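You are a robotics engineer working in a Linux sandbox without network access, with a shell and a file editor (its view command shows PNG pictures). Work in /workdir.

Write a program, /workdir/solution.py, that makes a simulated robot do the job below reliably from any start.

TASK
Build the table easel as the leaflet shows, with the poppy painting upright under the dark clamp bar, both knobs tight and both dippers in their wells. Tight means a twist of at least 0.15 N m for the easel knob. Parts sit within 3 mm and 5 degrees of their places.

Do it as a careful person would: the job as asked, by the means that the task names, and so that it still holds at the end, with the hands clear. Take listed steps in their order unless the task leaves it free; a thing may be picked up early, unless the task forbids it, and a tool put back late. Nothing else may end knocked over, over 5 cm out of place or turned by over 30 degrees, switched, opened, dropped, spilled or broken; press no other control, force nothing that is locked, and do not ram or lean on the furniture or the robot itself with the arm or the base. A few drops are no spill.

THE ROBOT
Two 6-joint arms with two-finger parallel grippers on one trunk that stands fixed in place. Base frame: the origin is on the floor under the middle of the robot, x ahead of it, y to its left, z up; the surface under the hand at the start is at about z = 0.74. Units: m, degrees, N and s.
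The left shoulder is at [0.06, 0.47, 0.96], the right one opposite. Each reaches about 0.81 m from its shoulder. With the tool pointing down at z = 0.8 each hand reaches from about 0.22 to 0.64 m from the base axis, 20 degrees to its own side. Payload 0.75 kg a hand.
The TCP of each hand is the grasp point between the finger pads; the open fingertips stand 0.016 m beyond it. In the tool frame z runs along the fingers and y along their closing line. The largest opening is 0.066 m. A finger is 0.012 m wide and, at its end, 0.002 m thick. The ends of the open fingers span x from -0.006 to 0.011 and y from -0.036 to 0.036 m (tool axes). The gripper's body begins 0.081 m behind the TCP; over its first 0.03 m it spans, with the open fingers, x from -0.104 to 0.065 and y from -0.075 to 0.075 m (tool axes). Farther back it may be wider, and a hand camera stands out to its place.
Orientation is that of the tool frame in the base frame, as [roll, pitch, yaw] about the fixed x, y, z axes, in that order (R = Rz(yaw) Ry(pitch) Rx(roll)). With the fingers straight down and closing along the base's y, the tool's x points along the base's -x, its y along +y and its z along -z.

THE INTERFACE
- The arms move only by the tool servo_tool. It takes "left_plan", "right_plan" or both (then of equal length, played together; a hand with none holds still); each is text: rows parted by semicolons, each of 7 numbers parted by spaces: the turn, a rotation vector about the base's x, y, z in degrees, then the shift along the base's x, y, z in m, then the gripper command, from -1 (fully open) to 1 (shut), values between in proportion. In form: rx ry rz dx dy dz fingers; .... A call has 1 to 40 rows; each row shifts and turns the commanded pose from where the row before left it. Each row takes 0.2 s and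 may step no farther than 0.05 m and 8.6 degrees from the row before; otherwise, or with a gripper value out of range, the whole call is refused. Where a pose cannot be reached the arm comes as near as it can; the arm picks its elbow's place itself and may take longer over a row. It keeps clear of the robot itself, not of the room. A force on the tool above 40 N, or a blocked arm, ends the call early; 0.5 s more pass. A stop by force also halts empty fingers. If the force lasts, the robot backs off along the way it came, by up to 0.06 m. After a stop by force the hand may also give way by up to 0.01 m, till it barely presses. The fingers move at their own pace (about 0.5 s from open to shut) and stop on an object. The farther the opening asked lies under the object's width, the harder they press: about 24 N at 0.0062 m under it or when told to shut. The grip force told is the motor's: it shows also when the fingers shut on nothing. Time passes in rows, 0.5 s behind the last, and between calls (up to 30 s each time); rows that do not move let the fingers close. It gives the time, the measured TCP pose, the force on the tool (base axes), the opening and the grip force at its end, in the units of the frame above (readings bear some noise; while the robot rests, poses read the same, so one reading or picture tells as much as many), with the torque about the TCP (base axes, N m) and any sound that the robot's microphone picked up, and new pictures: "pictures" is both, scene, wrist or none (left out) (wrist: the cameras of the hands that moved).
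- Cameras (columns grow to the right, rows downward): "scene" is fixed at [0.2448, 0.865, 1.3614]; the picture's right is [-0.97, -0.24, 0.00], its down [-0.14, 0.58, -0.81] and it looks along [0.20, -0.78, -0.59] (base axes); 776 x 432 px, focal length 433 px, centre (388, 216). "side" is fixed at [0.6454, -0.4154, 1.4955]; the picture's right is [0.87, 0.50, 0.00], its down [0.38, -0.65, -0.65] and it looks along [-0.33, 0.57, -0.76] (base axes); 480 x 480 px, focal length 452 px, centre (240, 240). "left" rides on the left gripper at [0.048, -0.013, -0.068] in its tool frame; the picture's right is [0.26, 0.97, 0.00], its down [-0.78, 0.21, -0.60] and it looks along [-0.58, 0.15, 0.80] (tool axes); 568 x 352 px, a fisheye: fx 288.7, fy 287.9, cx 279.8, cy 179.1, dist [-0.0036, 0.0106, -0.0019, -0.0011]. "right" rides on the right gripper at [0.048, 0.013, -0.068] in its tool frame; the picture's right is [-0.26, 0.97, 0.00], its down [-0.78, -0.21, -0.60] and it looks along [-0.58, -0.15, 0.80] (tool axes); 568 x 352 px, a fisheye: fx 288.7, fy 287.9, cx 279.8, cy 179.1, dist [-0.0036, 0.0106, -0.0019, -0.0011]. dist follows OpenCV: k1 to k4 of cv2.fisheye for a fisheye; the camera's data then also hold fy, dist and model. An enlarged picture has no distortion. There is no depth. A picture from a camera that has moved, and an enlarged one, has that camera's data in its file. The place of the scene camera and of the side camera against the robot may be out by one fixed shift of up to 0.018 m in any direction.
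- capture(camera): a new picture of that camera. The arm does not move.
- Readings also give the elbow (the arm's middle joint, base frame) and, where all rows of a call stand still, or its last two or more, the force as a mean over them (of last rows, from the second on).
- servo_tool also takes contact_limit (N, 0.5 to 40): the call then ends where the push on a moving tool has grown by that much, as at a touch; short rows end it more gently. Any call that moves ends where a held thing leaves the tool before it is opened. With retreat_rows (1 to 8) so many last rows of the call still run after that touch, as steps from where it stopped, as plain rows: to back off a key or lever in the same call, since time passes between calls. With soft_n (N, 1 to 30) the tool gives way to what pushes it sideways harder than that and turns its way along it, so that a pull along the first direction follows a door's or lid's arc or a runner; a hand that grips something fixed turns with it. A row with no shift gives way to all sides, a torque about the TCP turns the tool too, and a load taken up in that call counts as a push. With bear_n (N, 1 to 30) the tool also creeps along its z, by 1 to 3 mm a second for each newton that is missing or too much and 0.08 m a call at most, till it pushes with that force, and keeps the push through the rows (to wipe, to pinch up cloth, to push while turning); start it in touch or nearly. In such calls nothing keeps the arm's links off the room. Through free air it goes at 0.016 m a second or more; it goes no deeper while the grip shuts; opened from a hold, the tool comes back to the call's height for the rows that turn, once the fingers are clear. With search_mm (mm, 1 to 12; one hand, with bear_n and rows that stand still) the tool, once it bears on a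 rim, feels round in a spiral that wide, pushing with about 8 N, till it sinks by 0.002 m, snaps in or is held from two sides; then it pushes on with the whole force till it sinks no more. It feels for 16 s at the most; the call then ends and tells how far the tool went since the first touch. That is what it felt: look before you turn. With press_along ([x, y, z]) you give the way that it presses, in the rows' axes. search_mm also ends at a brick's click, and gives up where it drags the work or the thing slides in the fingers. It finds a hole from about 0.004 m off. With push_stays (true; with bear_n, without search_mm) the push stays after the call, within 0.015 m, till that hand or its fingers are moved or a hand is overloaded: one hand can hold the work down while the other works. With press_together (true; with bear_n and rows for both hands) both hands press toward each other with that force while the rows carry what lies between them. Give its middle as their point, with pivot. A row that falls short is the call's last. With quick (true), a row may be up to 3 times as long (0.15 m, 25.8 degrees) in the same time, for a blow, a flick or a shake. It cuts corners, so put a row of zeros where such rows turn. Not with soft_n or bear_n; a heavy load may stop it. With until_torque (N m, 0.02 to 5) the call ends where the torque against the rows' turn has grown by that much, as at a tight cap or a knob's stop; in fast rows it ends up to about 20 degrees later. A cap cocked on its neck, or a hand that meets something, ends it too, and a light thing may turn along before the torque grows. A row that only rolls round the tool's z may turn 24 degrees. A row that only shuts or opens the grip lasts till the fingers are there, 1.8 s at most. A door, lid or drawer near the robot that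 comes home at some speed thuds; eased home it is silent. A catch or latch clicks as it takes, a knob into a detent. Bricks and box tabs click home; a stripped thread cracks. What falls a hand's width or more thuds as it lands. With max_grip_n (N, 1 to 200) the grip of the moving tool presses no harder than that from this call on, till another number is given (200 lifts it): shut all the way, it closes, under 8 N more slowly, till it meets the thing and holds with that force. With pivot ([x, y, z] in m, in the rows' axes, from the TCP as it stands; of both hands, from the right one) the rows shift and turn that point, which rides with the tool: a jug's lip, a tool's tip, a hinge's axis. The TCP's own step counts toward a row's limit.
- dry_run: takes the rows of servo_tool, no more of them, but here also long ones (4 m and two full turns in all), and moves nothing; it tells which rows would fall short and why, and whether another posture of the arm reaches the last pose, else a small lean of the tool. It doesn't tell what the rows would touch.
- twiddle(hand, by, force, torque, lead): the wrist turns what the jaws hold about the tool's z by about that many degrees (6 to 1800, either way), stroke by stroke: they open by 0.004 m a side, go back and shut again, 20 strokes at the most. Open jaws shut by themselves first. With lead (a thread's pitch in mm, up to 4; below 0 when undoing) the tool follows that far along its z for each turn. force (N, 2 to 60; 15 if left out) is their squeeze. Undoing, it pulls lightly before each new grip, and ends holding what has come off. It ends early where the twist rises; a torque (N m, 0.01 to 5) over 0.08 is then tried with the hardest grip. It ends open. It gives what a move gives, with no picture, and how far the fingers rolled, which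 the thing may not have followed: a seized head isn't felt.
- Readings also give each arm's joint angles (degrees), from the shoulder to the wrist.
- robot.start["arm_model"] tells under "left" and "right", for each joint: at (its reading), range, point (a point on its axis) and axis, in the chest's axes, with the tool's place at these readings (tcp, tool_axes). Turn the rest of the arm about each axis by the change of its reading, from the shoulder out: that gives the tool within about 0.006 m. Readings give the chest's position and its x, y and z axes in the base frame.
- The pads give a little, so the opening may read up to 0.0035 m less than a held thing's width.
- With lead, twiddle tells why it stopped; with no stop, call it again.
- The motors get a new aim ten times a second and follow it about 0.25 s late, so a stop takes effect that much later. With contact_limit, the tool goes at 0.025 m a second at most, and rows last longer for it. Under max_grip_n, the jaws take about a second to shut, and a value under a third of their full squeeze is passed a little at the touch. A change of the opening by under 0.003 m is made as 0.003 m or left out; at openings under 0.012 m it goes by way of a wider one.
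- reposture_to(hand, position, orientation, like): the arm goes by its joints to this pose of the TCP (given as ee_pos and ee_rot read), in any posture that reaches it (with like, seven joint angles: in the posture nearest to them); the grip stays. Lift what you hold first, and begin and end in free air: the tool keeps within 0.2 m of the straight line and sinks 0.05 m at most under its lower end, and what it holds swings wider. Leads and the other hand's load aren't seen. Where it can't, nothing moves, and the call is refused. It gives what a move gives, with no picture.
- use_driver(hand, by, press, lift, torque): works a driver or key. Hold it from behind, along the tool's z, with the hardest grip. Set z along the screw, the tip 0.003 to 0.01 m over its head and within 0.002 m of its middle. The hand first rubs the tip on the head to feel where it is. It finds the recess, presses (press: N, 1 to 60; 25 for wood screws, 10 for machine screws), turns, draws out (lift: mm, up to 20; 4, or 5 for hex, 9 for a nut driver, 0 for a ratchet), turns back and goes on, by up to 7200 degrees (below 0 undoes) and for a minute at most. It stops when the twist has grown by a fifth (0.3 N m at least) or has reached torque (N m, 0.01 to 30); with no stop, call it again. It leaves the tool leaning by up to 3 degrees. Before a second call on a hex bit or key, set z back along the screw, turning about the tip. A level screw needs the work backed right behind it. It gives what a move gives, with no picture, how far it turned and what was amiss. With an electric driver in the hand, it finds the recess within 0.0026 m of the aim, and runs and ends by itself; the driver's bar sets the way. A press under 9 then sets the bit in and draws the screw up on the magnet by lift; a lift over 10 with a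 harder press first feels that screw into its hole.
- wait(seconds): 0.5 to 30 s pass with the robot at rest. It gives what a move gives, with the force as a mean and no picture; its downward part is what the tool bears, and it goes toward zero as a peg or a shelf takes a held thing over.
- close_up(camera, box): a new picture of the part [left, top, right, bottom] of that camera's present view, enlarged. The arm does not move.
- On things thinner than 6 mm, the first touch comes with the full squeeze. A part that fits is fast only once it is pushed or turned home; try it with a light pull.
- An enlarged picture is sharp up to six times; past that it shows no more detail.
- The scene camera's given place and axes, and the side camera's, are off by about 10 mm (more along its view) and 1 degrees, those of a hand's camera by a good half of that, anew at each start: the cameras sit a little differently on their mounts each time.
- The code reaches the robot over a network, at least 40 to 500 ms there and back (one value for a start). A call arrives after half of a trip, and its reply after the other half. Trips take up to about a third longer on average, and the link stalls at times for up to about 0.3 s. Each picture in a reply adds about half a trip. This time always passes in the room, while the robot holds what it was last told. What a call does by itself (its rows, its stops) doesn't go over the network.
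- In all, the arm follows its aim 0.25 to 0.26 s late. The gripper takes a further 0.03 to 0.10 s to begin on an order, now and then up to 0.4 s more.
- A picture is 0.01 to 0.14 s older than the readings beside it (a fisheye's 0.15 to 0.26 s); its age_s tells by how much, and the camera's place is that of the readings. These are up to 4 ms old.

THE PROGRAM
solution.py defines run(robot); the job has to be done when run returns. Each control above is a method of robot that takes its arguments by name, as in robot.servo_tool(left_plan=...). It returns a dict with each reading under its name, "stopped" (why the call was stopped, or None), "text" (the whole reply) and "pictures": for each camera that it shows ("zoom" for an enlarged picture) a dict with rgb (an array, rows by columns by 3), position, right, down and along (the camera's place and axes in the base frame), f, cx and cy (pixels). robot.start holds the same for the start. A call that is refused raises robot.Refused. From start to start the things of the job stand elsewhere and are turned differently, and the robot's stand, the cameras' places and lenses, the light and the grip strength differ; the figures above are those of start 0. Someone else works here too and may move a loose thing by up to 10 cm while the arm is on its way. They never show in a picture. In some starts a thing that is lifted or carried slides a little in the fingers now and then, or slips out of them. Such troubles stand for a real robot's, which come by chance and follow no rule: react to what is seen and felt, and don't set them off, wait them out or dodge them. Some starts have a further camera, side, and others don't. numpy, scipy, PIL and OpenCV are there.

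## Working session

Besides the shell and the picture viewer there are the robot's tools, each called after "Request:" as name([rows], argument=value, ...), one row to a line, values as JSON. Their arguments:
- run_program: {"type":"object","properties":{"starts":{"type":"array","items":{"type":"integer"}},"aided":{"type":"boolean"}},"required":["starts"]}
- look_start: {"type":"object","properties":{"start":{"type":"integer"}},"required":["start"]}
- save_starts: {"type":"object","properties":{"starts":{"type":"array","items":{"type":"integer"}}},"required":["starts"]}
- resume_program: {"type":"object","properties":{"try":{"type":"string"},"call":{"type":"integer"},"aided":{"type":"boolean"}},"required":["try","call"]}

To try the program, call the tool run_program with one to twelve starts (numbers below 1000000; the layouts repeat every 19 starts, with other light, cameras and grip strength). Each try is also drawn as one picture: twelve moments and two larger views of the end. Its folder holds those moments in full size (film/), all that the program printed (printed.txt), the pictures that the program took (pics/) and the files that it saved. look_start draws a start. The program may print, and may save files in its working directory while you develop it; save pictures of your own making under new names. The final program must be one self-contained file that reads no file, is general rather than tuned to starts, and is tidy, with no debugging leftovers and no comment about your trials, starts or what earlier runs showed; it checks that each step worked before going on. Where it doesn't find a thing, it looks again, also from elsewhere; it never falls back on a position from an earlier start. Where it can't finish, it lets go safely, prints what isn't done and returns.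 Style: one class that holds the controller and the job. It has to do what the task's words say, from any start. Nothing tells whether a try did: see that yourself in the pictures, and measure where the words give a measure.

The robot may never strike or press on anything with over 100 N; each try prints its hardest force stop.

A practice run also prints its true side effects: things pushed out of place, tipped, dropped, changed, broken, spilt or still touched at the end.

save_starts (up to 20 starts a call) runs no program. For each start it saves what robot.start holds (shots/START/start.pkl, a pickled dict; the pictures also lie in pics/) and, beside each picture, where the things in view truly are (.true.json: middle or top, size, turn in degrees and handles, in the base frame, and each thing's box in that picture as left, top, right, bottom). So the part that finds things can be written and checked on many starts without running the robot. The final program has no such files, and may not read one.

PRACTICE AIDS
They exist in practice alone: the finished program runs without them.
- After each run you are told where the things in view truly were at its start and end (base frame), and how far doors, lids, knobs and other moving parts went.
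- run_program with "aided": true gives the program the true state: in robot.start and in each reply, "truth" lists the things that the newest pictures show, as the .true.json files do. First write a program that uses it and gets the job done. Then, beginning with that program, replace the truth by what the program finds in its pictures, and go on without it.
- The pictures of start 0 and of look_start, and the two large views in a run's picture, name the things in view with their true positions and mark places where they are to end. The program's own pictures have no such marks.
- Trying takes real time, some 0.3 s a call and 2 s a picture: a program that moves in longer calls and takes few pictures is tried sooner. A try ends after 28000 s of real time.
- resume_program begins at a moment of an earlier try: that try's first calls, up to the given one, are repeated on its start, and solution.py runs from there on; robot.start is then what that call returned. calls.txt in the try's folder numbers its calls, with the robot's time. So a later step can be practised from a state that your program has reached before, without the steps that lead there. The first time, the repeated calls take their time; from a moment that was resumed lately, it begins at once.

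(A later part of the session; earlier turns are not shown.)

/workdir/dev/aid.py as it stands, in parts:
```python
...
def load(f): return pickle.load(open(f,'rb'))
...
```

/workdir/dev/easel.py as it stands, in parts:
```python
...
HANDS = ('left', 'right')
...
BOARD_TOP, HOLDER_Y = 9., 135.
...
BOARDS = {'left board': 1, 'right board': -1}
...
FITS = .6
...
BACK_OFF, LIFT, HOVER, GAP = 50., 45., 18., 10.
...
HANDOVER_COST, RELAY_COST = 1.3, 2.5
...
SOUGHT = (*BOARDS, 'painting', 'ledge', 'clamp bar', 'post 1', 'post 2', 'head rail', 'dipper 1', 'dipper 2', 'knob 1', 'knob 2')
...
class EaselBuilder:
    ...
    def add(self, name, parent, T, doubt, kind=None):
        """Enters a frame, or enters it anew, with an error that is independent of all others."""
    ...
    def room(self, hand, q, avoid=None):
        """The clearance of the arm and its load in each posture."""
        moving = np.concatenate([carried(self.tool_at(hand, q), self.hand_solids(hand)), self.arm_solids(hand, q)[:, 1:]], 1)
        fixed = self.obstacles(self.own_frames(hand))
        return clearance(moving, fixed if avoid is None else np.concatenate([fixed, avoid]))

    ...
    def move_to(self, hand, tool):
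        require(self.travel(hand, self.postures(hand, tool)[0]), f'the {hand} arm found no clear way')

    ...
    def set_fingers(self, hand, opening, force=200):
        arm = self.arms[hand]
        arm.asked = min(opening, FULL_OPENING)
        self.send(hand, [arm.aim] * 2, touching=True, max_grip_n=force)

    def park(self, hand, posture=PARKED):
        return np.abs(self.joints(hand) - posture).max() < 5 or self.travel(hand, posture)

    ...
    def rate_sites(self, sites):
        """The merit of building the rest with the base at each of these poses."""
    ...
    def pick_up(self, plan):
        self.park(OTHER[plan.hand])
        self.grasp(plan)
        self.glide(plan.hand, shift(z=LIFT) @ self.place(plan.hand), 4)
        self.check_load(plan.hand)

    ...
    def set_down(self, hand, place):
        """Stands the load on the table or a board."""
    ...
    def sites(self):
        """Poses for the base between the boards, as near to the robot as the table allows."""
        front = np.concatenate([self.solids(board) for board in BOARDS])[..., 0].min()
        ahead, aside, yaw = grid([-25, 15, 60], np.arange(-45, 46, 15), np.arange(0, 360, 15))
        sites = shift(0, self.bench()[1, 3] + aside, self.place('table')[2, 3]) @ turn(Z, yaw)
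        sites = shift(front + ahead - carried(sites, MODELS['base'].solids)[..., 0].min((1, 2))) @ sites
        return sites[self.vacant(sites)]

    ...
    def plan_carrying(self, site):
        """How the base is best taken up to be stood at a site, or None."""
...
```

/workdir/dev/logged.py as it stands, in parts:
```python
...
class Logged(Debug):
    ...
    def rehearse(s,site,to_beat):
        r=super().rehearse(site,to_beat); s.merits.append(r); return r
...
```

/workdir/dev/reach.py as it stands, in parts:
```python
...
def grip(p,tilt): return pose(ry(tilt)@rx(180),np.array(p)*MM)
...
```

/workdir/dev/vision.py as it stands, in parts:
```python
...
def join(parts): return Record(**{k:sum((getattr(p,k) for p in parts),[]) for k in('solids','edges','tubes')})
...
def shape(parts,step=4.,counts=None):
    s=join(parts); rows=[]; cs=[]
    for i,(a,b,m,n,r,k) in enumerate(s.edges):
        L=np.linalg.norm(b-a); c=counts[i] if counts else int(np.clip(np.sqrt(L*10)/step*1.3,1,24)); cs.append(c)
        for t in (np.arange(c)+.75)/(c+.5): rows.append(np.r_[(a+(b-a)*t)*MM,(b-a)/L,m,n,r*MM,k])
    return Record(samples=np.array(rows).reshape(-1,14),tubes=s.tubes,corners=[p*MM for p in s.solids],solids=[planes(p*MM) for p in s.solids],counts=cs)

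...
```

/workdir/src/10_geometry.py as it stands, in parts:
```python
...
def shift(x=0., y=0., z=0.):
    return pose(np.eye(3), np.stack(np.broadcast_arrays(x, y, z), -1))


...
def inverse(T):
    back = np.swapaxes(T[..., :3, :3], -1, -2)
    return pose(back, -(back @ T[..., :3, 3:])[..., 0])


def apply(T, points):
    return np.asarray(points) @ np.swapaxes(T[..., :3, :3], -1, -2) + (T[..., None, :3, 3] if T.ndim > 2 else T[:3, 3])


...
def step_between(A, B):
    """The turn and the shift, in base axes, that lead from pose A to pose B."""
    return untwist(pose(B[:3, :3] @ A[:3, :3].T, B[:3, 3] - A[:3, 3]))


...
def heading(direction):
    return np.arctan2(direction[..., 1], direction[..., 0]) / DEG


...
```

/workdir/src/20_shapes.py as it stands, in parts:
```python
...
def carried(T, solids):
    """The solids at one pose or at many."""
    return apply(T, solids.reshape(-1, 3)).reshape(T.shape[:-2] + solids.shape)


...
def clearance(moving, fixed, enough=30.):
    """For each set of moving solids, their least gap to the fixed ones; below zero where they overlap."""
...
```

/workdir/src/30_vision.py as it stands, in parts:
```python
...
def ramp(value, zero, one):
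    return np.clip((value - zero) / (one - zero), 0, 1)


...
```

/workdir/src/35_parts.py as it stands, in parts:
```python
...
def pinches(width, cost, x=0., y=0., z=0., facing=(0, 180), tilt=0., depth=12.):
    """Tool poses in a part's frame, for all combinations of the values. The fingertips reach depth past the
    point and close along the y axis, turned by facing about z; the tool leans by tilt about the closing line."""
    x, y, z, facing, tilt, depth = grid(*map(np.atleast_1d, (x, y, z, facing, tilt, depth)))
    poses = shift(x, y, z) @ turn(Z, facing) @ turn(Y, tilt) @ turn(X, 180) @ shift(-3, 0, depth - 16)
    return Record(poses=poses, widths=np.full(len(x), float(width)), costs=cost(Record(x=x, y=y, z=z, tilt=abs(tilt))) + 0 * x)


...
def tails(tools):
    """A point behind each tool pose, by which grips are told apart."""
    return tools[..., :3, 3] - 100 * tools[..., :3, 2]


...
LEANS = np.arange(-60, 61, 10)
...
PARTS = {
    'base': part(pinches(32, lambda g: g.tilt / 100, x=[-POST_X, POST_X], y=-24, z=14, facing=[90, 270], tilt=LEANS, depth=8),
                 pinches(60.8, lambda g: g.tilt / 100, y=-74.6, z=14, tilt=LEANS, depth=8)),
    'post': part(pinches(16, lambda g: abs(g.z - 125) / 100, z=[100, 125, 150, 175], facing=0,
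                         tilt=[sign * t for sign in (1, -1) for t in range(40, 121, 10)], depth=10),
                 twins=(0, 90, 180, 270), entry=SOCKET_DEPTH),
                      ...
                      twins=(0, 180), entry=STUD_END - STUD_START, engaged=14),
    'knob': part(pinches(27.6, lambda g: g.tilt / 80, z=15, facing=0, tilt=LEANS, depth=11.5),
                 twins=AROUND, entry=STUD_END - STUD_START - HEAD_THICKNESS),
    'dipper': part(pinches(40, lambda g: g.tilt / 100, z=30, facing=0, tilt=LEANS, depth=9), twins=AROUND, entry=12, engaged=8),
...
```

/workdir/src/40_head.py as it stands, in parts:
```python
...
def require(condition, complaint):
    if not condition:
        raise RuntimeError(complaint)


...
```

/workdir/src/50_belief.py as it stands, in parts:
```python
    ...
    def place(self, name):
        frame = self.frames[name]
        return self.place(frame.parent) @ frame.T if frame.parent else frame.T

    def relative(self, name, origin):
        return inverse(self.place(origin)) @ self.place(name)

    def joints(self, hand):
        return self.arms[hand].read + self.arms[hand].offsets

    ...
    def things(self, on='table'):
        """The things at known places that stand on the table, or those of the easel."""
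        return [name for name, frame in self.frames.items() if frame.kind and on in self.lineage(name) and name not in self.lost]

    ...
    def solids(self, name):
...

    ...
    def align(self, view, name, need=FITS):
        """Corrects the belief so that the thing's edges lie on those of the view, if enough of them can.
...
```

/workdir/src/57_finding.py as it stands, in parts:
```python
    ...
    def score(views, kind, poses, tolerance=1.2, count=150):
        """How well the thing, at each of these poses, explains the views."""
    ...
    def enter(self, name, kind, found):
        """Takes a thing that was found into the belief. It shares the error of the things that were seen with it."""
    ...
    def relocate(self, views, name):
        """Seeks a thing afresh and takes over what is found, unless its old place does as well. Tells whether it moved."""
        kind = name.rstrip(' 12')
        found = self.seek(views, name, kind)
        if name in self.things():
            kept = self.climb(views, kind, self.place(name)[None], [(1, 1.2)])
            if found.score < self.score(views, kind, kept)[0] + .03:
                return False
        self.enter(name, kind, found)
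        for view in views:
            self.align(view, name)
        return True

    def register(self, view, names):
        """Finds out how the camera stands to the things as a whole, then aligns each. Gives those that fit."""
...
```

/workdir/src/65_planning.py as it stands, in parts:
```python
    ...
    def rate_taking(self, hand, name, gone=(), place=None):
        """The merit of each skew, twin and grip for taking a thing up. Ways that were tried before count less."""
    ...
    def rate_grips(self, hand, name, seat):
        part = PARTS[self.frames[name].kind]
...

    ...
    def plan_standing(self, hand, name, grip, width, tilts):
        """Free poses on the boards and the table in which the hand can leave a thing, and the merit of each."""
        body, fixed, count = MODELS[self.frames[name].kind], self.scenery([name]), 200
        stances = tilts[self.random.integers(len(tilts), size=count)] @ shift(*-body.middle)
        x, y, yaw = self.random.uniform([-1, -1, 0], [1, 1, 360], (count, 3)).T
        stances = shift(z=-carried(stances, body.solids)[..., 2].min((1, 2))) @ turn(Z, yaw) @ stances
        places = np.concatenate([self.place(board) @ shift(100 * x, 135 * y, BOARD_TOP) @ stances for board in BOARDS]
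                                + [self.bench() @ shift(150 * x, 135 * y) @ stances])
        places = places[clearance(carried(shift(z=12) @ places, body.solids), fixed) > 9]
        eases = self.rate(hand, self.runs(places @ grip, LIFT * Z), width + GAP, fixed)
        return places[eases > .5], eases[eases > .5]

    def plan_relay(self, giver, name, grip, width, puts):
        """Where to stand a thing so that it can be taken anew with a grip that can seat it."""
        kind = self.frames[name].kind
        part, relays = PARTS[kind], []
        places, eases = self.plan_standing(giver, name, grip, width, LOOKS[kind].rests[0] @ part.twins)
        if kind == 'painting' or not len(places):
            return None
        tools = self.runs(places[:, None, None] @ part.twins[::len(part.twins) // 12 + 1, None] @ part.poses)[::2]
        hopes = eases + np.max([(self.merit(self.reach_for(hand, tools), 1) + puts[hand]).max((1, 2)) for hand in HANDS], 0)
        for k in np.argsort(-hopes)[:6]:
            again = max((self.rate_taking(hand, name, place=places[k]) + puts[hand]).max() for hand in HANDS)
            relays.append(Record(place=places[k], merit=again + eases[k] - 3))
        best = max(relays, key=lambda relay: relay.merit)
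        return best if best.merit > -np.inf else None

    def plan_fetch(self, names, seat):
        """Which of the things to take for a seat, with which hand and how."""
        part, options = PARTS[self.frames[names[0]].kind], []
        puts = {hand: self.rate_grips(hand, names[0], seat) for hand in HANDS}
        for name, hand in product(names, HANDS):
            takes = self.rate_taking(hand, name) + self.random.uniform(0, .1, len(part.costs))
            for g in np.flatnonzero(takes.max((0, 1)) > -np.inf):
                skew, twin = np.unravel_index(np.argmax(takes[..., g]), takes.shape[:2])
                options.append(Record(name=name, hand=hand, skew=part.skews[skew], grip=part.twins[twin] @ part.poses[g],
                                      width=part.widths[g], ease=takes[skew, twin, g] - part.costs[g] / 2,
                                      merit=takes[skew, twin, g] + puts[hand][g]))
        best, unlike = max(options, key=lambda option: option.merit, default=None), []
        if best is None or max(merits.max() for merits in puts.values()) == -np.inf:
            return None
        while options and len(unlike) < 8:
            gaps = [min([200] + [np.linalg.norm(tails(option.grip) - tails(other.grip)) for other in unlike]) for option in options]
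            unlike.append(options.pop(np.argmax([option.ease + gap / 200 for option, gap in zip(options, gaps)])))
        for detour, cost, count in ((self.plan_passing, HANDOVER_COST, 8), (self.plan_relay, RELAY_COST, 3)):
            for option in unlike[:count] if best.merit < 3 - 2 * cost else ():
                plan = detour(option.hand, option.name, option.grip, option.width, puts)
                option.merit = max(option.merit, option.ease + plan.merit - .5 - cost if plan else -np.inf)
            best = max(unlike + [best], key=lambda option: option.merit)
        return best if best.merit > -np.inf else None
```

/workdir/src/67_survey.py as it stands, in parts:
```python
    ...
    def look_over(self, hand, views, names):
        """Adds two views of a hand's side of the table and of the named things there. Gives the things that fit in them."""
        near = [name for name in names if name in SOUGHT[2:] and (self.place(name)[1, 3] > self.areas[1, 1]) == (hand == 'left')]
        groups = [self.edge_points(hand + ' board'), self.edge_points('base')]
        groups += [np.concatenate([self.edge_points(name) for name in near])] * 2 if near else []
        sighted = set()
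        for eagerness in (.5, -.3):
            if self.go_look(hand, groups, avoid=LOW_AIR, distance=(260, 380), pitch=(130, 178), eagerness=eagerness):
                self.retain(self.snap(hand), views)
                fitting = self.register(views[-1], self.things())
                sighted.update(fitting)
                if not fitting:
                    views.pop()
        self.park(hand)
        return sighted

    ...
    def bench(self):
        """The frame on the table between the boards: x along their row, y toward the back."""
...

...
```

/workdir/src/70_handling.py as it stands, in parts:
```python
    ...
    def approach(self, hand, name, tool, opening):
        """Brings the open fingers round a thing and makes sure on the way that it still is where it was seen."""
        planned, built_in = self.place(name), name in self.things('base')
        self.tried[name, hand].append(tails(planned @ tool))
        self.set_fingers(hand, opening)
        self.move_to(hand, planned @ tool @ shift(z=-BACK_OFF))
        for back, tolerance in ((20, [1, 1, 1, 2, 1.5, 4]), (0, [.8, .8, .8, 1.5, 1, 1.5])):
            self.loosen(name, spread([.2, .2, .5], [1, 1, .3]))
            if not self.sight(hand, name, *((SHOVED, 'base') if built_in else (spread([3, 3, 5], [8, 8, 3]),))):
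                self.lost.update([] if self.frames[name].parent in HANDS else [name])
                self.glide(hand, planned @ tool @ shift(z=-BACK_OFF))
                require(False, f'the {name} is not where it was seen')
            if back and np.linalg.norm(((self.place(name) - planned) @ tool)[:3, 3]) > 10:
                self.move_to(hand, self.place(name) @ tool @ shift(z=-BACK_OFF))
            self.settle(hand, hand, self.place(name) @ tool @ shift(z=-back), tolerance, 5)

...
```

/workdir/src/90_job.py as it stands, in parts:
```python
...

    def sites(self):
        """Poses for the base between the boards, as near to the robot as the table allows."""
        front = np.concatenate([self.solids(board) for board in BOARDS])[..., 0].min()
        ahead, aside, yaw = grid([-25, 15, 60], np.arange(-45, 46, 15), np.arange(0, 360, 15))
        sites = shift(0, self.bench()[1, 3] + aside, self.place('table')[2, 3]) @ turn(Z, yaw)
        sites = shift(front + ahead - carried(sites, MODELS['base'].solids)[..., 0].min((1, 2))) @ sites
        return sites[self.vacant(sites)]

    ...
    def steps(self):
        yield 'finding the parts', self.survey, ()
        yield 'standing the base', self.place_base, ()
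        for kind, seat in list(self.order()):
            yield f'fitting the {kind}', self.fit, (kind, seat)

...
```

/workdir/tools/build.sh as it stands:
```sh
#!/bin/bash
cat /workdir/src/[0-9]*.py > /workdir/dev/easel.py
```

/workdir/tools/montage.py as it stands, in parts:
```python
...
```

Request:
run_program(starts=[3])

```text
start 3: the program ran to its end; ended at 1157 s after 420 calls; force stops 15, the hardest at 60 N; side effects: none; picture: runs/026_start3/film.png
truly, at the start (base frame, m): easel base middle [0.57, 0.044, 0.773], turned 93.0 degrees; easel post middle [0.518, 0.404, 0.773], turned -93.0 degrees; water dipper middle [0.38, -0.173, 0.769], turned -87.0 degrees; easel post middle [0.515, 0.354, 0.773], turned -93.0 degrees; water dipper middle [0.377, -0.065, 0.76], turned 44.0 degrees; easel ledge middle [0.455, -0.215, 0.776], turned -87.0 degrees; poppy painting middle [0.632, -0.207, 0.824], turned -87.0 degrees; easel clamp bar middle [0.533, -0.211, 0.771], turned -87.0 degrees; easel head rail middle [0.511, 0.294, 0.772], turned -3.0 degrees; easel knob middle [0.471, 0.178, 0.754], turned 22.0 degrees; easel knob middle [0.617, 0.22, 0.758], turned -93.0 degrees; easel parts board middle [0.497, -0.213, 0.759], turned -87.0 degrees
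truly, at the end (base frame, m): easel base middle [0.423, 0.558, 0.8], turned -72.0 degrees; easel post middle [0.334, 0.586, 0.748], turned 172.0 degrees; water dipper middle [0.38, -0.173, 0.769], turned -87.0 degrees; easel post middle [0.33, 0.482, 0.773], turned -54.0 degrees; water dipper middle [0.377, -0.065, 0.76], turned 44.0 degrees; easel ledge middle [0.455, -0.215, 0.776], turned -87.0 degrees; poppy painting middle [0.632, -0.207, 0.824], turned -87.0 degrees; easel clamp bar middle [0.533, -0.211, 0.771], turned -87.0 degrees; easel head rail middle [0.371, 0.419, 0.772], turned 32.0 degrees; easel knob middle [0.471, 0.178, 0.754], turned 22.0 degrees; easel knob middle [0.419, 0.487, 0.758], turned -100.0 degrees; easel parts board middle [0.338, 0.444, 0.752], turned -82.0 degrees
ured one []
  !! call 406 servo_tool stopped in row 6 (left hand): the force on the tool passed its limit at 55 N (the readings are from after the stop); the commanded pose is now the measured one []
  !! call 407 servo_tool stopped in row 6 (left hand): the force on the tool passed its limit at 52 N (the readings are from after the stop); the commanded pose is now the measured one []
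  !! call 408 servo_tool stopped in row 6 (left hand): the force on the tool passed its limit at 46 N (the readings are from after the stop); the commanded pose is now the measured one []
  !! call 409 servo_tool stopped in row 6 (left hand): the force on the tool passed its limit at 48 N (the readings are from after the stop); the commanded pose is now the measured one []
  !! call 412 servo_tool stopped in row 6 (left hand): the force on the tool passed its limit at 48 N (the readings are from after the stop); the commanded pose is now the measured one []
  !! call 413 servo_tool stopped in row 6 (left hand): the force on the tool passed its limit at 60 N (the readings are from after the stop); the commanded pose is now the measured one []
  !! call 414 servo_tool stopped in row 6 (left hand): the force on the tool passed its limit at 52 N (the readings are from after the stop); the commanded pose is now the measured one []
  !! call 415 servo_tool stopped in row 6 (left hand): the force on the tool passed its limit at 46 N (the readings are from after the stop); the commanded pose is now the measured one []
  !! call 416 servo_tool stopped in row 6 (left hand): the force on the tool passed its limit at 55 N (the readings are from after the stop); the commanded pose is now the measured one []
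Setback: the fingers missed the post 1
== s2 call 419 t=1153 cpu=321
NOT DONE fitting the post
```

```bash
cd /workdir; grep -v '^$' runs/026_start3/printed.txt | cut -c1-260 | head -70
```

```text
[0] STEP 0 finding the parts
[38] search all
[38]    found left board 0.50  [503. 314. 753.] up [0. 0. 1.] yaw -93 6
[38]    found right board 0.40  [ 488. -213.  760.] up [0. 0. 1.] yaw -87 6
[38]    found painting 0.79  [ 622. -209.  824.] up [-0.  0.  1.] yaw -87 6
[38]    found ledge 0.79  [ 445. -218.  776.] up [0. 0. 1.] yaw -87 6
[38]    found clamp bar 0.73  [ 523. -214.  771.] up [0. 0. 1.] yaw -87 6
[38]    found post 1 0.66  [494. 401. 773.] up [0. 1. 0.] yaw -3 6
[38]    found post 2 0.56  [491. 351. 774.] up [0. 1. 0.] yaw -3 6
[38]    found head rail 0.84  [498. 291. 773.] up [0. 0. 1.] yaw -3 6
[38]    found dipper 1 0.65  [ 368. -177.  768.] up [0. 0. 1.] yaw -170 6
[38]    found dipper 2 0.66  [366. -67. 760.] up [0. 0. 1.] yaw 31 6
[38]    found knob 1 0.82  [605. 218. 759.] up [0. 0. 1.] yaw -65 6
[38]    found knob 2 0.58  [459. 175. 754.] up [0. 1. 0.] yaw 6 6
[54] searched; lost set()
[54] things base 565 44 774 93 | left board 508 314 754 -93 | right board 491 -213 760 -87 | painting 627 -207 824 -87 | ledge 450 -215 775 -87 | clamp bar 528 -212 771 -87 | post 1 503 405 773 -3 | post 2 500 355 774 -3 | head rail 507 294 772 -3 | dipper 1 3
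== s0 call 54 t=106 cpu=61
[54] STEP 1 standing the base
[54] site [437.  50.] 60 [-69.5, -33.0, -29.3, -33.6, -47.0, -47.7, -48.1, -48.6, -47.4, -47.1, -48.3, -30.2] cpu 72
[54] pick base left skew 0 merit 1.80 [ 75. -17.  19.] [-0.   -0.5  -0.87]
[68]   closed [ 0.08  0.08 -0.17  0.33  0.02 -0.25] 31.5
[71]   load True [ 0.1  1.  -0.4 -0.4  0.1 -0.4] blur 1.7 31.5
[71] set down [437.  50. 740.] 60
[74]   load True [ 0.   1.  -0.3 -0.3  0.1 -0. ] blur 1.7 31.5
== s1 call 82 t=179 cpu=134
[82] STEP 2 fitting the post
[82] pick post 1 left skew 0 merit 2.89 [ -0.   5. 130.] [ 0.   -0.94 -0.34]
Setback: the post 1 is not where it was seen
  !! call 94 servo_tool None ['heard: thud']
[97]    unregistered scene 97
[103]    unregistered side 103
[105]    unregistered side 105
[107]    unregistered side 107
[107] search ['base', 'left board', 'post 1', 'post 2', 'head rail', 'knob 1']
[107]    found base 0.26  [428. 572. 774.] up [0. 0. 1.] yaw -92 6
[107]    found left board 0.45  [336. 449. 753.] up [0. 0. 1.] yaw -83 6
[107]    found post 1 0.34  [309. 499. 773.] up [0. 1. 0.] yaw 29 6
[107]    found post 2 0.29  [324. 574. 757.] up [0. 1. 0.] yaw 86 6
[107]    found head rail 0.31  [372. 427. 772.] up [0. 0. 1.] yaw -149 6
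[107]    found knob 1 0.49 askew [284.  56. 756.] up [ 0.02  0.99 -0.14] yaw 91 6
[110]    unregistered left 110
[114]    unregistered left 114
[119]    unregistered right 119
[122]    unregistered right 122
[123]    found left board 0.56  [336. 450. 753.] up [0. 0. 1.] yaw -83 6
[123]    found post 1 0.39 askew [284. 543. 769.] up [0.03 1.   0.03] yaw 48 6
[123]    found post 2 0.29  [312. 584. 757.] up [0. 1. 0.] yaw -89 6
[123]    found head rail 0.32  [372. 427. 772.] up [0. 0. 1.] yaw -149 6
[126]    unregistered left 126
[129]    unregistered left 129
[133]    unregistered right 133
[136]    unregistered right 136
[137]    found post 2 0.34 askew [375. 524. 774.] up [0.34 0.94 0.01] yaw 177 6
[137]    found knob 1 0.49 askew [285.  53. 757.] up [-0.22  0.97 -0.14] yaw 93 6
[140]    unregistered left 140
[144]    unregistered left 144
[149]    unregistered right 149
[152]    unregistered right 152
[156]    unregistered left 156
[160]    unregistered left 160
[165]    unregistered right 165
[168]    unregistered right 168
[169] searched; lost {'post 2', 'head rail', 'post 1', 'knob 1'}
Setback: the post was not found
[179]    unregistered side 179
[183] search ['base', 'post 1', 'post 2', 'head rail', 'knob 1']
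[183]    found post 1 0.35  [309. 499. 773.] up [0. 1. 0.] yaw 29 6
[183]    found post 2 0.32  [311. 573. 757.] up [0. 1. 0.] yaw -88 6
[183]    found head rail 0.33  [372. 427. 772.] up [0. 0. 1.] yaw -149 6
[183]    found knob 1 0.48 askew [283.  66. 752.] up [-0.04  0.99 -0.15] yaw 90 6
```

View /workdir/runs/026_start3/film.png

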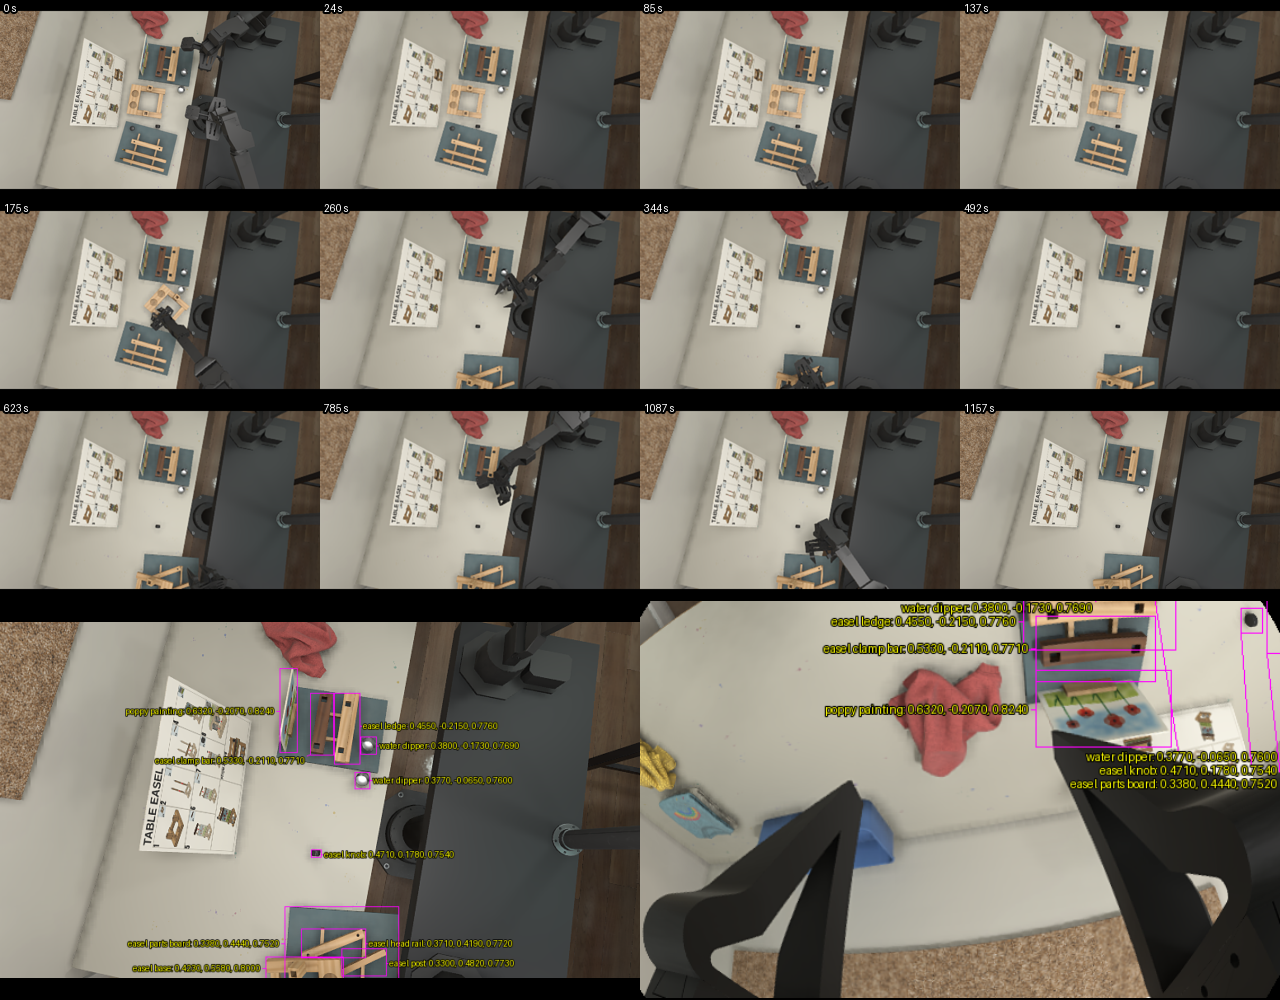

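```bash
cd /workdir/runs/026_start3; ls v00[6-9]*.jpg; sed -n 72,97p calls.txt | cut -c1-200; python3 ../../tools/montage.py ../../view/a.png 3 0.9 $(ls v007[0-9]*.jpg v008*.jpg v009[0-3]*.jpg); ls film
```

```text
v0062_left.jpg
v0071_left.jpg
v0074_left.jpg
v0082_left.jpg
v0087_left.jpg
v0089_scene.jpg
v0091_side.jpg
v0097_scene.jpg
v0099_scene.jpg
72 165.8 s servo_tool
73 166.8 s wait
74 166.9 s capture
75 169.7 s servo_tool
76 171.0 s servo_tool
77 171.8 s servo_tool
78 173.8 s servo_tool
79 175.4 s servo_tool
80 178.0 s servo_tool
81 179.1 s wait
82 179.1 s capture
83 181.0 s servo_tool
84 190.4 s servo_tool
85 192.6 s servo_tool
86 193.7 s wait
87 193.8 s capture
88 194.9 s wait
89 195.0 s close_up
90 196.2 s wait
91 196.2 s close_up
92 197.4 s servo_tool
93 201.8 s servo_tool
94 204.1 s servo_tool
95 205.1 s servo_tool
96 206.2 s wait
97 206.2 s close_up
00_0s.png
01_24s.png
02_85s.png
03_137s.png
04_175s.png
05_260s.png
06_344s.png
07_492s.png
08_623s.png
09_785s.png
10_1087s.png
11_1157s.png
```

View /workdir/view/a.png

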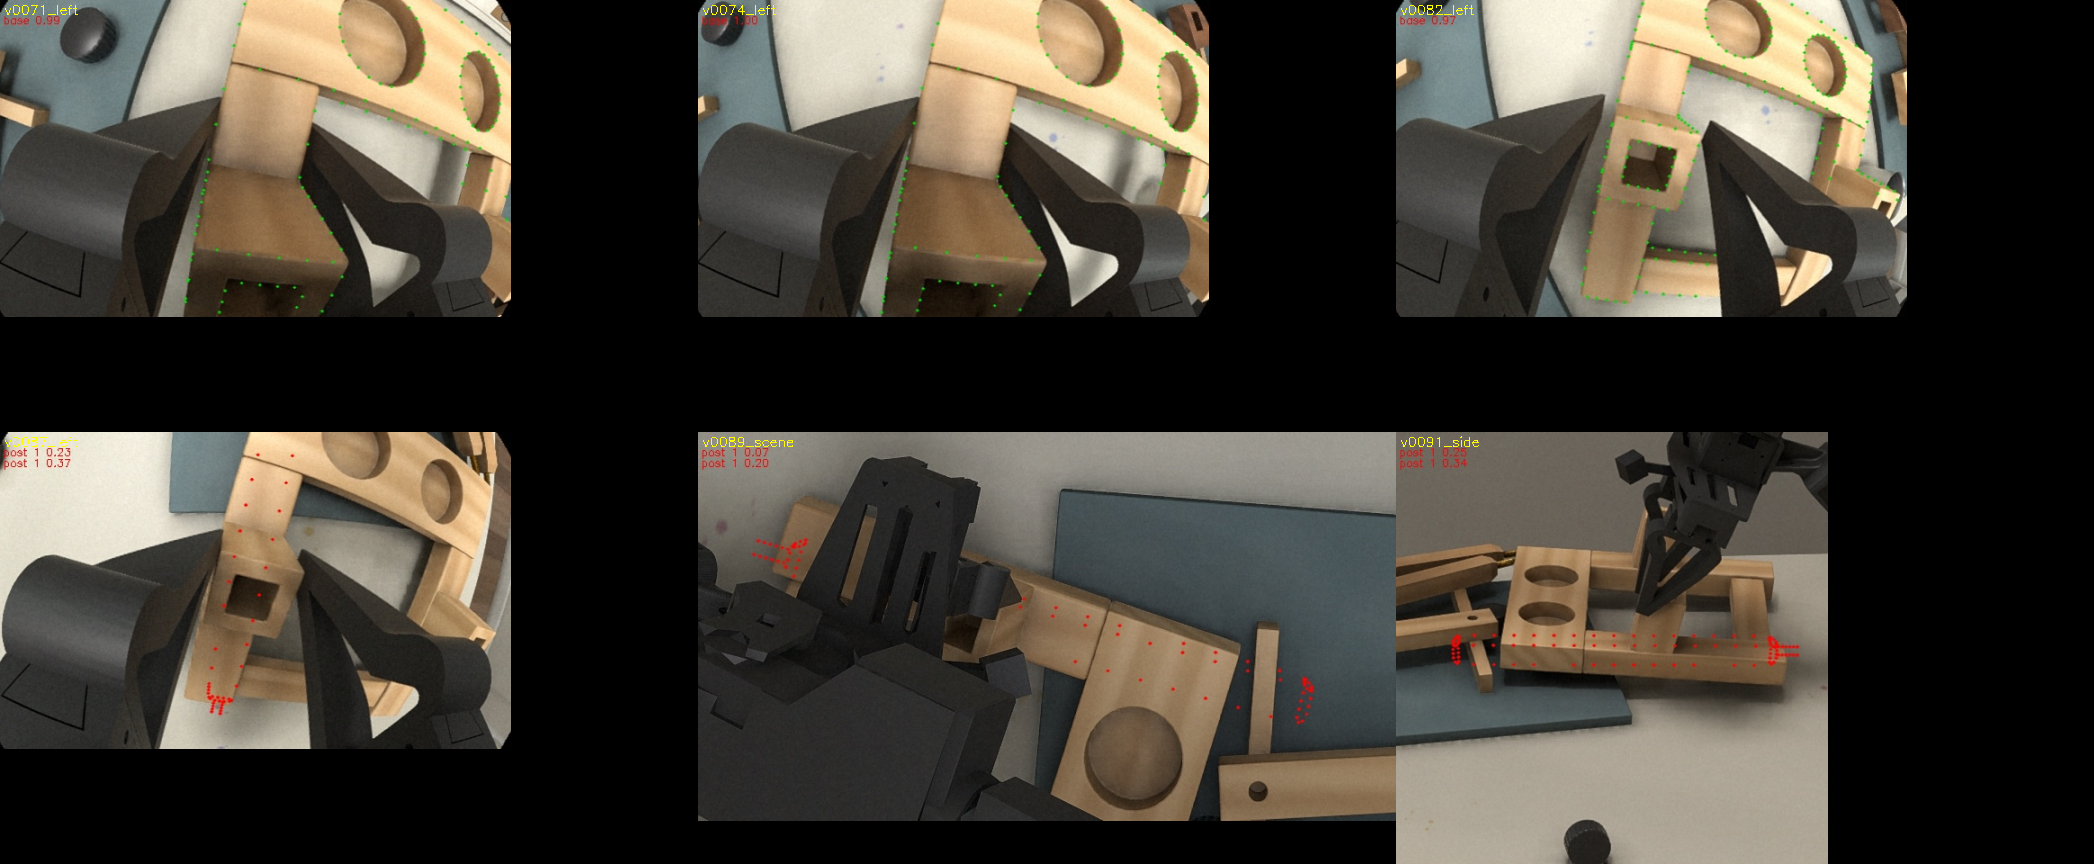

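```bash
cd /workdir
cat > tools/sub.py <<'E'
def sub(f,a,b,n=1):
    f='/workdir/src/'+f if not f.startswith('/') else f
    s=open(f).read(); assert s.count(a)>=1,(f,a); assert n==0 or s.count(a)==n,(f,a,s.count(a)); open(f,'w').write(s.replace(a,b))
E
cd tools; python3 - <<'E'
from sub import sub
sub('70_handling.py','''        self.set_fingers(hand, opening)
        self.move_to(hand, planned @ tool @ shift(z=-BACK_OFF))
''','''        require(self.room(hand, self.joints(hand)[None])[0] > 25 or self.park(hand), f'the {hand} hand could not get clear')
        self.set_fingers(hand, opening)
        self.move_to(hand, planned @ tool @ shift(z=-BACK_OFF))
''')
E
cd ..; tools/build.sh; cd dev; cat > site3.py <<'E'
from logged import *
def off(ck):
    b=Logged.__new__(Logged); b.__dict__.update(load(ck)); b.cur=None; b.keep=False; b.robot=Record(n=0); return b
def detail(b,site):
    out=[]; pf=b.plan_fetch; ps=b.plan_strokes
    def f(names,seat):
        t=time.time(); p=pf(names,seat); out.append('%s %s(%.0fs)'%(names[0][:2],'%s%.1f'%(p.hand[0],p.merit) if p else 'NONE',time.time()-t)); return p
    def g(name,seat):
        p=ps(name,seat); out.append('[%s]'%('%s%d'%(p.hand[0],p.stroke) if p else 'NONE')); return p
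    b.plan_fetch=f; b.plan_strokes=g; b.rehearsing=True; b.merits=[]; m=b.rehearse(site,-999); del b.plan_fetch,b.plan_strokes
    print(site[:2,3].round(),'%4.0f %.1f'%(heading(site[:3,0]),m),' '.join(out),flush=True)
if __name__=='__main__':
    b=off(sys.argv[1]); S=b.sites(); m=b.rate_sites(S); print(len(S)); tried=[]
    for i in np.argsort(-m):
        if len(tried)<int(sys.argv[2]) and all(np.linalg.norm(step_between(S[i],o))>20 for o in tried):
            tried.append(S[i]); print('%.1f'%m[i],bool(b.plan_carrying(S[i])),end=' '); detail(b,S[i])
E
python3 site3.py ../runs/026_start3/ck_s0.pk 8
```

```text
32
5.7 False [406.  65.]  -90 -48.7 po l2.9(0s) po l2.9(0s) le r1.0(3s) pa r2.1(0s) cl r1.5(1s) he l2.8(0s) kn NONE(0s) [l75] kn NONE(0s) [l120] di r2.7(0s) di r2.8(0s)
5.7 False [426.  50.] -105 -49.8 po l2.9(0s) po l2.9(0s) le r0.9(1s) pa r2.1(0s) cl r2.2(0s) he l1.5(0s) kn NONE(2s) [r105] kn NONE(0s) [l120] di r2.5(0s) di r2.7(0s)
5.6 True [426.  65.]   75 -33.3 po l2.9(0s) po l2.9(0s) le r1.0(6s) pa r1.2(1s) cl r1.9(1s) he l2.9(0s) kn l1.5(0s) [l120] kn NONE(0s) [l210] di r-2.0(3s) di r2.3(0s)
5.5 True [437.  50.]   60 -29.3 po l2.9(0s) po l2.8(0s) le r1.0(1s) pa r1.2(1s) cl r1.7(1s) he l2.9(0s) kn l1.6(0s) [l135] kn NONE(0s) [l210] di r1.8(0s) di r2.3(0s)
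5.4 True [406.  65.]   90 -33.4 po l2.9(0s) po l2.9(0s) le r1.0(5s) pa r0.9(0s) cl r2.1(1s) he l2.9(0s) kn l1.5(0s) [r120] kn NONE(0s) [l210] di l1.7(0s) di r-1.5(7s)
5.3 False [446.  65.]  -90 -49.6 po l2.9(0s) po l2.9(0s) le r1.0(2s) pa r2.1(0s) cl r1.4(2s) he l2.7(0s) kn NONE(0s) [r75] kn NONE(0s) [l105] di l2.7(0s) di r2.8(0s)
5.2 True [416.  65.]  -15 -47.2 po l2.9(0s) po l2.8(0s) le NONE(0s) pa r1.2(1s) cl r1.5(2s) he l2.9(0s) kn l1.3(0s) [l90] kn NONE(0s) [l210] di r2.8(0s) di r2.8(0s)
4.9 True [501.  50.]   15 -48.4 po l2.9(0s) po l2.8(0s) le r1.0(2s) pa r1.1(1s) cl r1.5(2s) he l2.8(0s) kn NONE(0s) [l90] kn NONE(0s) [l210] di r2.4(0s) di r2.8(0s)
```

```bash
cd /workdir/tools; python3 - <<'E'
from sub import sub
sub('35_parts.py','''    'knob': part(pinches(27.6, lambda g: g.tilt / 80, z=15, facing=0, tilt=LEANS, depth=11.5),
''','''    'knob': part(pinches(27.6, lambda g: g.tilt / 80, z=15, facing=0, tilt=LEANS[2:-2], depth=11.5),
                 pinches(27.6, lambda g: .8, z=12, facing=0, tilt=[-90, -70, -50, -45, -40, 40, 45, 50, 70, 90], depth=6.5),
''')
f='65_planning.py'
s=open('/workdir/src/'+f).read()
i=s.index("    def plan_fetch(")
s=s[:i]+'''    def ways_to_take(self, names, puts):
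        """The best way to take one of the things straight to its goal, and some easy ways that are unlike each other."""
        part, ways, unlike = PARTS[self.frames[names[0]].kind], [], []
        for name, hand in product(names, HANDS):
            takes = self.rate_taking(hand, name) + self.random.uniform(0, .1, len(part.costs))
            for g in np.flatnonzero(takes.max((0, 1)) > -np.inf):
                skew, twin = np.unravel_index(np.argmax(takes[..., g]), takes.shape[:2])
                ways.append(Record(name=name, hand=hand, skew=part.skews[skew], grip=part.twins[twin] @ part.poses[g], width=part.widths[g],
                                   ease=takes[skew, twin, g] - part.costs[g] / 2, merit=takes[skew, twin, g] + puts[hand][g]))
        best = max(ways, key=lambda way: way.merit, default=None)
        while ways and len(unlike) < 8:
            gaps = [min([200] + [np.linalg.norm(tails(way.grip) - tails(other.grip)) for other in unlike]) for way in ways]
            unlike.append(ways.pop(np.argmax([way.ease + gap / 200 for way, gap in zip(ways, gaps)])))
        return best, unlike

    def plan_detour(self, ways, detour, cost, puts):
        """The best of some ways to take a thing, where its grip has to be changed on the way, or None."""
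        plans = [(way, detour(way.hand, way.name, way.grip, way.width, puts)) for way in ways]
        return max((Record(**{**vars(way), 'merit': way.ease + plan.merit - .5 - cost}) for way, plan in plans if plan),
                   key=lambda way: way.merit, default=None)

    def plan_fetch(self, names, seat):
        """Which of the things to take for a seat, with which hand and how."""
        puts = {hand: self.rate_grips(hand, names[0], seat) for hand in HANDS}
        best, ways = self.ways_to_take(names, puts)
        if best is None or max(merits.max() for merits in puts.values()) == -np.inf:
            return None
        for detour, cost, count in ((self.plan_passing, HANDOVER_COST, 8), (self.plan_relay, RELAY_COST, 4)):
            if best.merit < 3 - 2 * cost:
                best = max(best, self.plan_detour(ways[:count], detour, cost, puts) or best, key=lambda way: way.merit)
        return best if best.merit > -np.inf else None

'''
open('/workdir/src/'+f,'w').write(s)
sub(f,'''        """Free poses on the boards and the table in which the hand can leave a thing, and the merit of each."""''',
'''        """Free poses in which the hand can leave a thing, and their merits. Best is a board, far from other parts."""''')
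sub(f,'''        return places[eases > .5], eases[eases > .5]
''','''        places, eases = places[eases > .3], eases[eases > .3]
        parts = np.concatenate([self.solids(other) for other in self.things() if other != name and other not in BOARDS])
        aside = np.abs(apply(inverse(self.bench()), places[:, :3, 3])[:, 0])
        return places, eases + clearance(carried(places, body.solids), parts, 50.) / 50 + ramp(aside, 140, 200) - 2
''')
sub(f,'''merit=again + eases[k] - 3))''','''merit=again + eases[k] - 2))''')
sub('90_job.py','''    def sites(self):''','''    def tidy(self, name):
        """Stands a small part that lies askew, or where the easel is to be built, upright on a board."""
        puts = dict.fromkeys(HANDS, 1.5 - PARTS[self.frames[name].kind].costs)
        require(name not in self.lost, f'the {name} was not found')
        if self.frames[name].parent == 'table':
            T = inverse(self.bench()) @ self.place(name)
            stray = T[2, 2] < .97 or T[2, 3] < BOARD_TOP / 2 and abs(T[0, 3]) < 200
            plan = stray and self.plan_detour(self.ways_to_take([name], puts)[1], self.plan_relay, 0, puts)
            if not plan:
                return
            self.pick_up(plan)
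        hand = self.frames[name].parent
        relay = self.plan_relay(hand, name, self.relative(hand, name), self.arms[hand].width, puts)
        require(relay, f'there is no place to stand the {name}')
        self.set_down(hand, relay.place)

    def sites(self):''')
sub('90_job.py','''        yield 'standing the base',''','''        for name in SOUGHT[-4:]:
            yield f'clearing the {name} away', self.tidy, (name,)
        yield 'standing the base',''')
# finder safety
sub('57_finding.py','''        self.enter(name, kind, found)
        for view in views:
            self.align(view, name)
        return True
''','''        self.enter(name, kind, found)
        if max([0] + [self.align(view, name) or 0 for view in views]) < FITS and found.score < .45 and name in SOUGHT[2:]:
            self.lost.add(name)
        return True
''')
sub('57_finding.py',"if found.score < self.score(views, kind, kept)[0] + .03:","if found.score < max(self.score(views, kind, kept)[0] + .03, .35):")
sub('67_survey.py','''                fitting = self.register(views[-1], self.things())
''','''                fitting = self.register(views[-1], self.things())
                if not fitting and self.register(views[-1], [name for name in self.things() if name not in names]):
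                    fitting = [name for name in self.things() if (self.align(views[-1], name) or 0) >= FITS]
''')
E
cd ..; tools/build.sh; cd dev; cat > t4.py <<'E'
from site3 import *
b=off(sys.argv[1])
for name in SOUGHT[-4:]:
    puts = dict.fromkeys(HANDS, 1.5 - PARTS[b.frames[name].kind].costs); t=time.time()
    T=inverse(b.bench())@b.place(name); print(name,T[:3,3],T[:3,2])
    ways=b.ways_to_take([name],puts)[1]
    for w in ways:
        r=b.plan_relay(w.hand,name,w.grip,w.width,puts)
        print('  ',w.hand,'%.2f'%w.ease,w.grip[:3,2],r and (round(r.merit,2),r.place[:3,3]))
    print(time.time()-t)
E
python3 t4.py ../runs/026_start3/ck_s0.pk
```

```text
dipper 1 [ 227.3  -118.67    8.  ] [-0.  0.  1.]
   right 1.45 [ 0. -0. -1.] (np.float64(2.39), array([ 362.  , -285.91,  747.92]))
   right 1.29 [-0.17 -0.62 -0.77] (np.float64(2.37), array([ 358.22, -192.64,  748.02]))
   right 1.19 [-0.38  0.66 -0.64] (np.float64(2.32), array([ 357.68, -154.01,  748.07]))
   right 1.37 [ 0.17  0.3  -0.94] (np.float64(2.35), array([ 363.67, -306.63,  747.89]))
   right 1.29 [-0.43  0.25 -0.87] (np.float64(2.35), array([ 359.67, -228.69,  747.98]))
   right 1.44 [ 0.04 -0.17 -0.98] (np.float64(2.4), array([ 357.83, -241.81,  747.96]))
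   right 1.43 [ 0.15  0.09 -0.98] (np.float64(2.4), array([ 358.65, -248.67,  747.95]))
   right 1.34 [ 0.3  -0.17 -0.94] (np.float64(2.33), array([ 361.53, -245.07,  747.96]))
4.575794696807861
dipper 2 [ 119.05 -123.66    0.31] [-0.01 -0.01  1.  ]
   right 1.48 [ 0. -0. -1.] (np.float64(2.39), array([ 361.23, -283.41,  747.92]))
   left 1.20 [-0.38 -0.66 -0.64] (np.float64(1.82), array([384.77, 224.62, 748.5 ]))
   right 1.34 [-0.13  0.48 -0.87] (np.float64(2.36), array([ 362.94, -303.63,  747.9 ]))
   right 1.23 [ 0.32 -0.56 -0.77] (np.float64(2.27), array([ 366.32, -282.21,  747.93]))
   right 1.36 [ 0.09 -0.33 -0.94] (np.float64(2.28), array([ 364.91, -263.06,  747.95]))
   right 1.31 [ 0.17  0.3  -0.94] (np.float64(2.38), array([ 361.17, -274.01,  747.93]))
   right 1.39 [-0.04  0.17 -0.98] (np.float64(2.35), array([ 361.09, -260.08,  747.95]))
   right 1.38 [ 0.15 -0.09 -0.98] (np.float64(2.35), array([ 361.56, -262.45,  747.94]))
4.2326979637146
knob 1 [-172.89  107.59    9.44] [-0. -0.  1.]
   left 1.04 [ 0.48  0.13 -0.87] None
   left 0.99 [ 0.17  0.3  -0.94] None
   left 0.98 [ 0.24  0.24 -0.94] None
   left 1.00 [ 0.48  0.13 -0.87] None
   left 0.78 [ 0.    0.64 -0.77] None
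   left 0.76 [ 0.32  0.56 -0.77] (np.float64(1.07), array([372.89, 259.32, 746.98]))
   left 0.77 [ 0.09  0.15 -0.98] None
   left 0.63 [ 0.62 -0.17 -0.77] (np.float64(1.09), array([382.97, 244.32, 746.91]))
1.6108646392822266
knob 2 [-136.41  -38.3    13.65] [0.99 0.13 0.01]
   left 1.09 [-0. -1. -0.] None
   left 0.86 [-0.   -0.94 -0.34] None
   left 1.00 [ 0. -1. -0.] None
   left 0.81 [ 0.   -0.94 -0.34] None
0.2516202926635742
```

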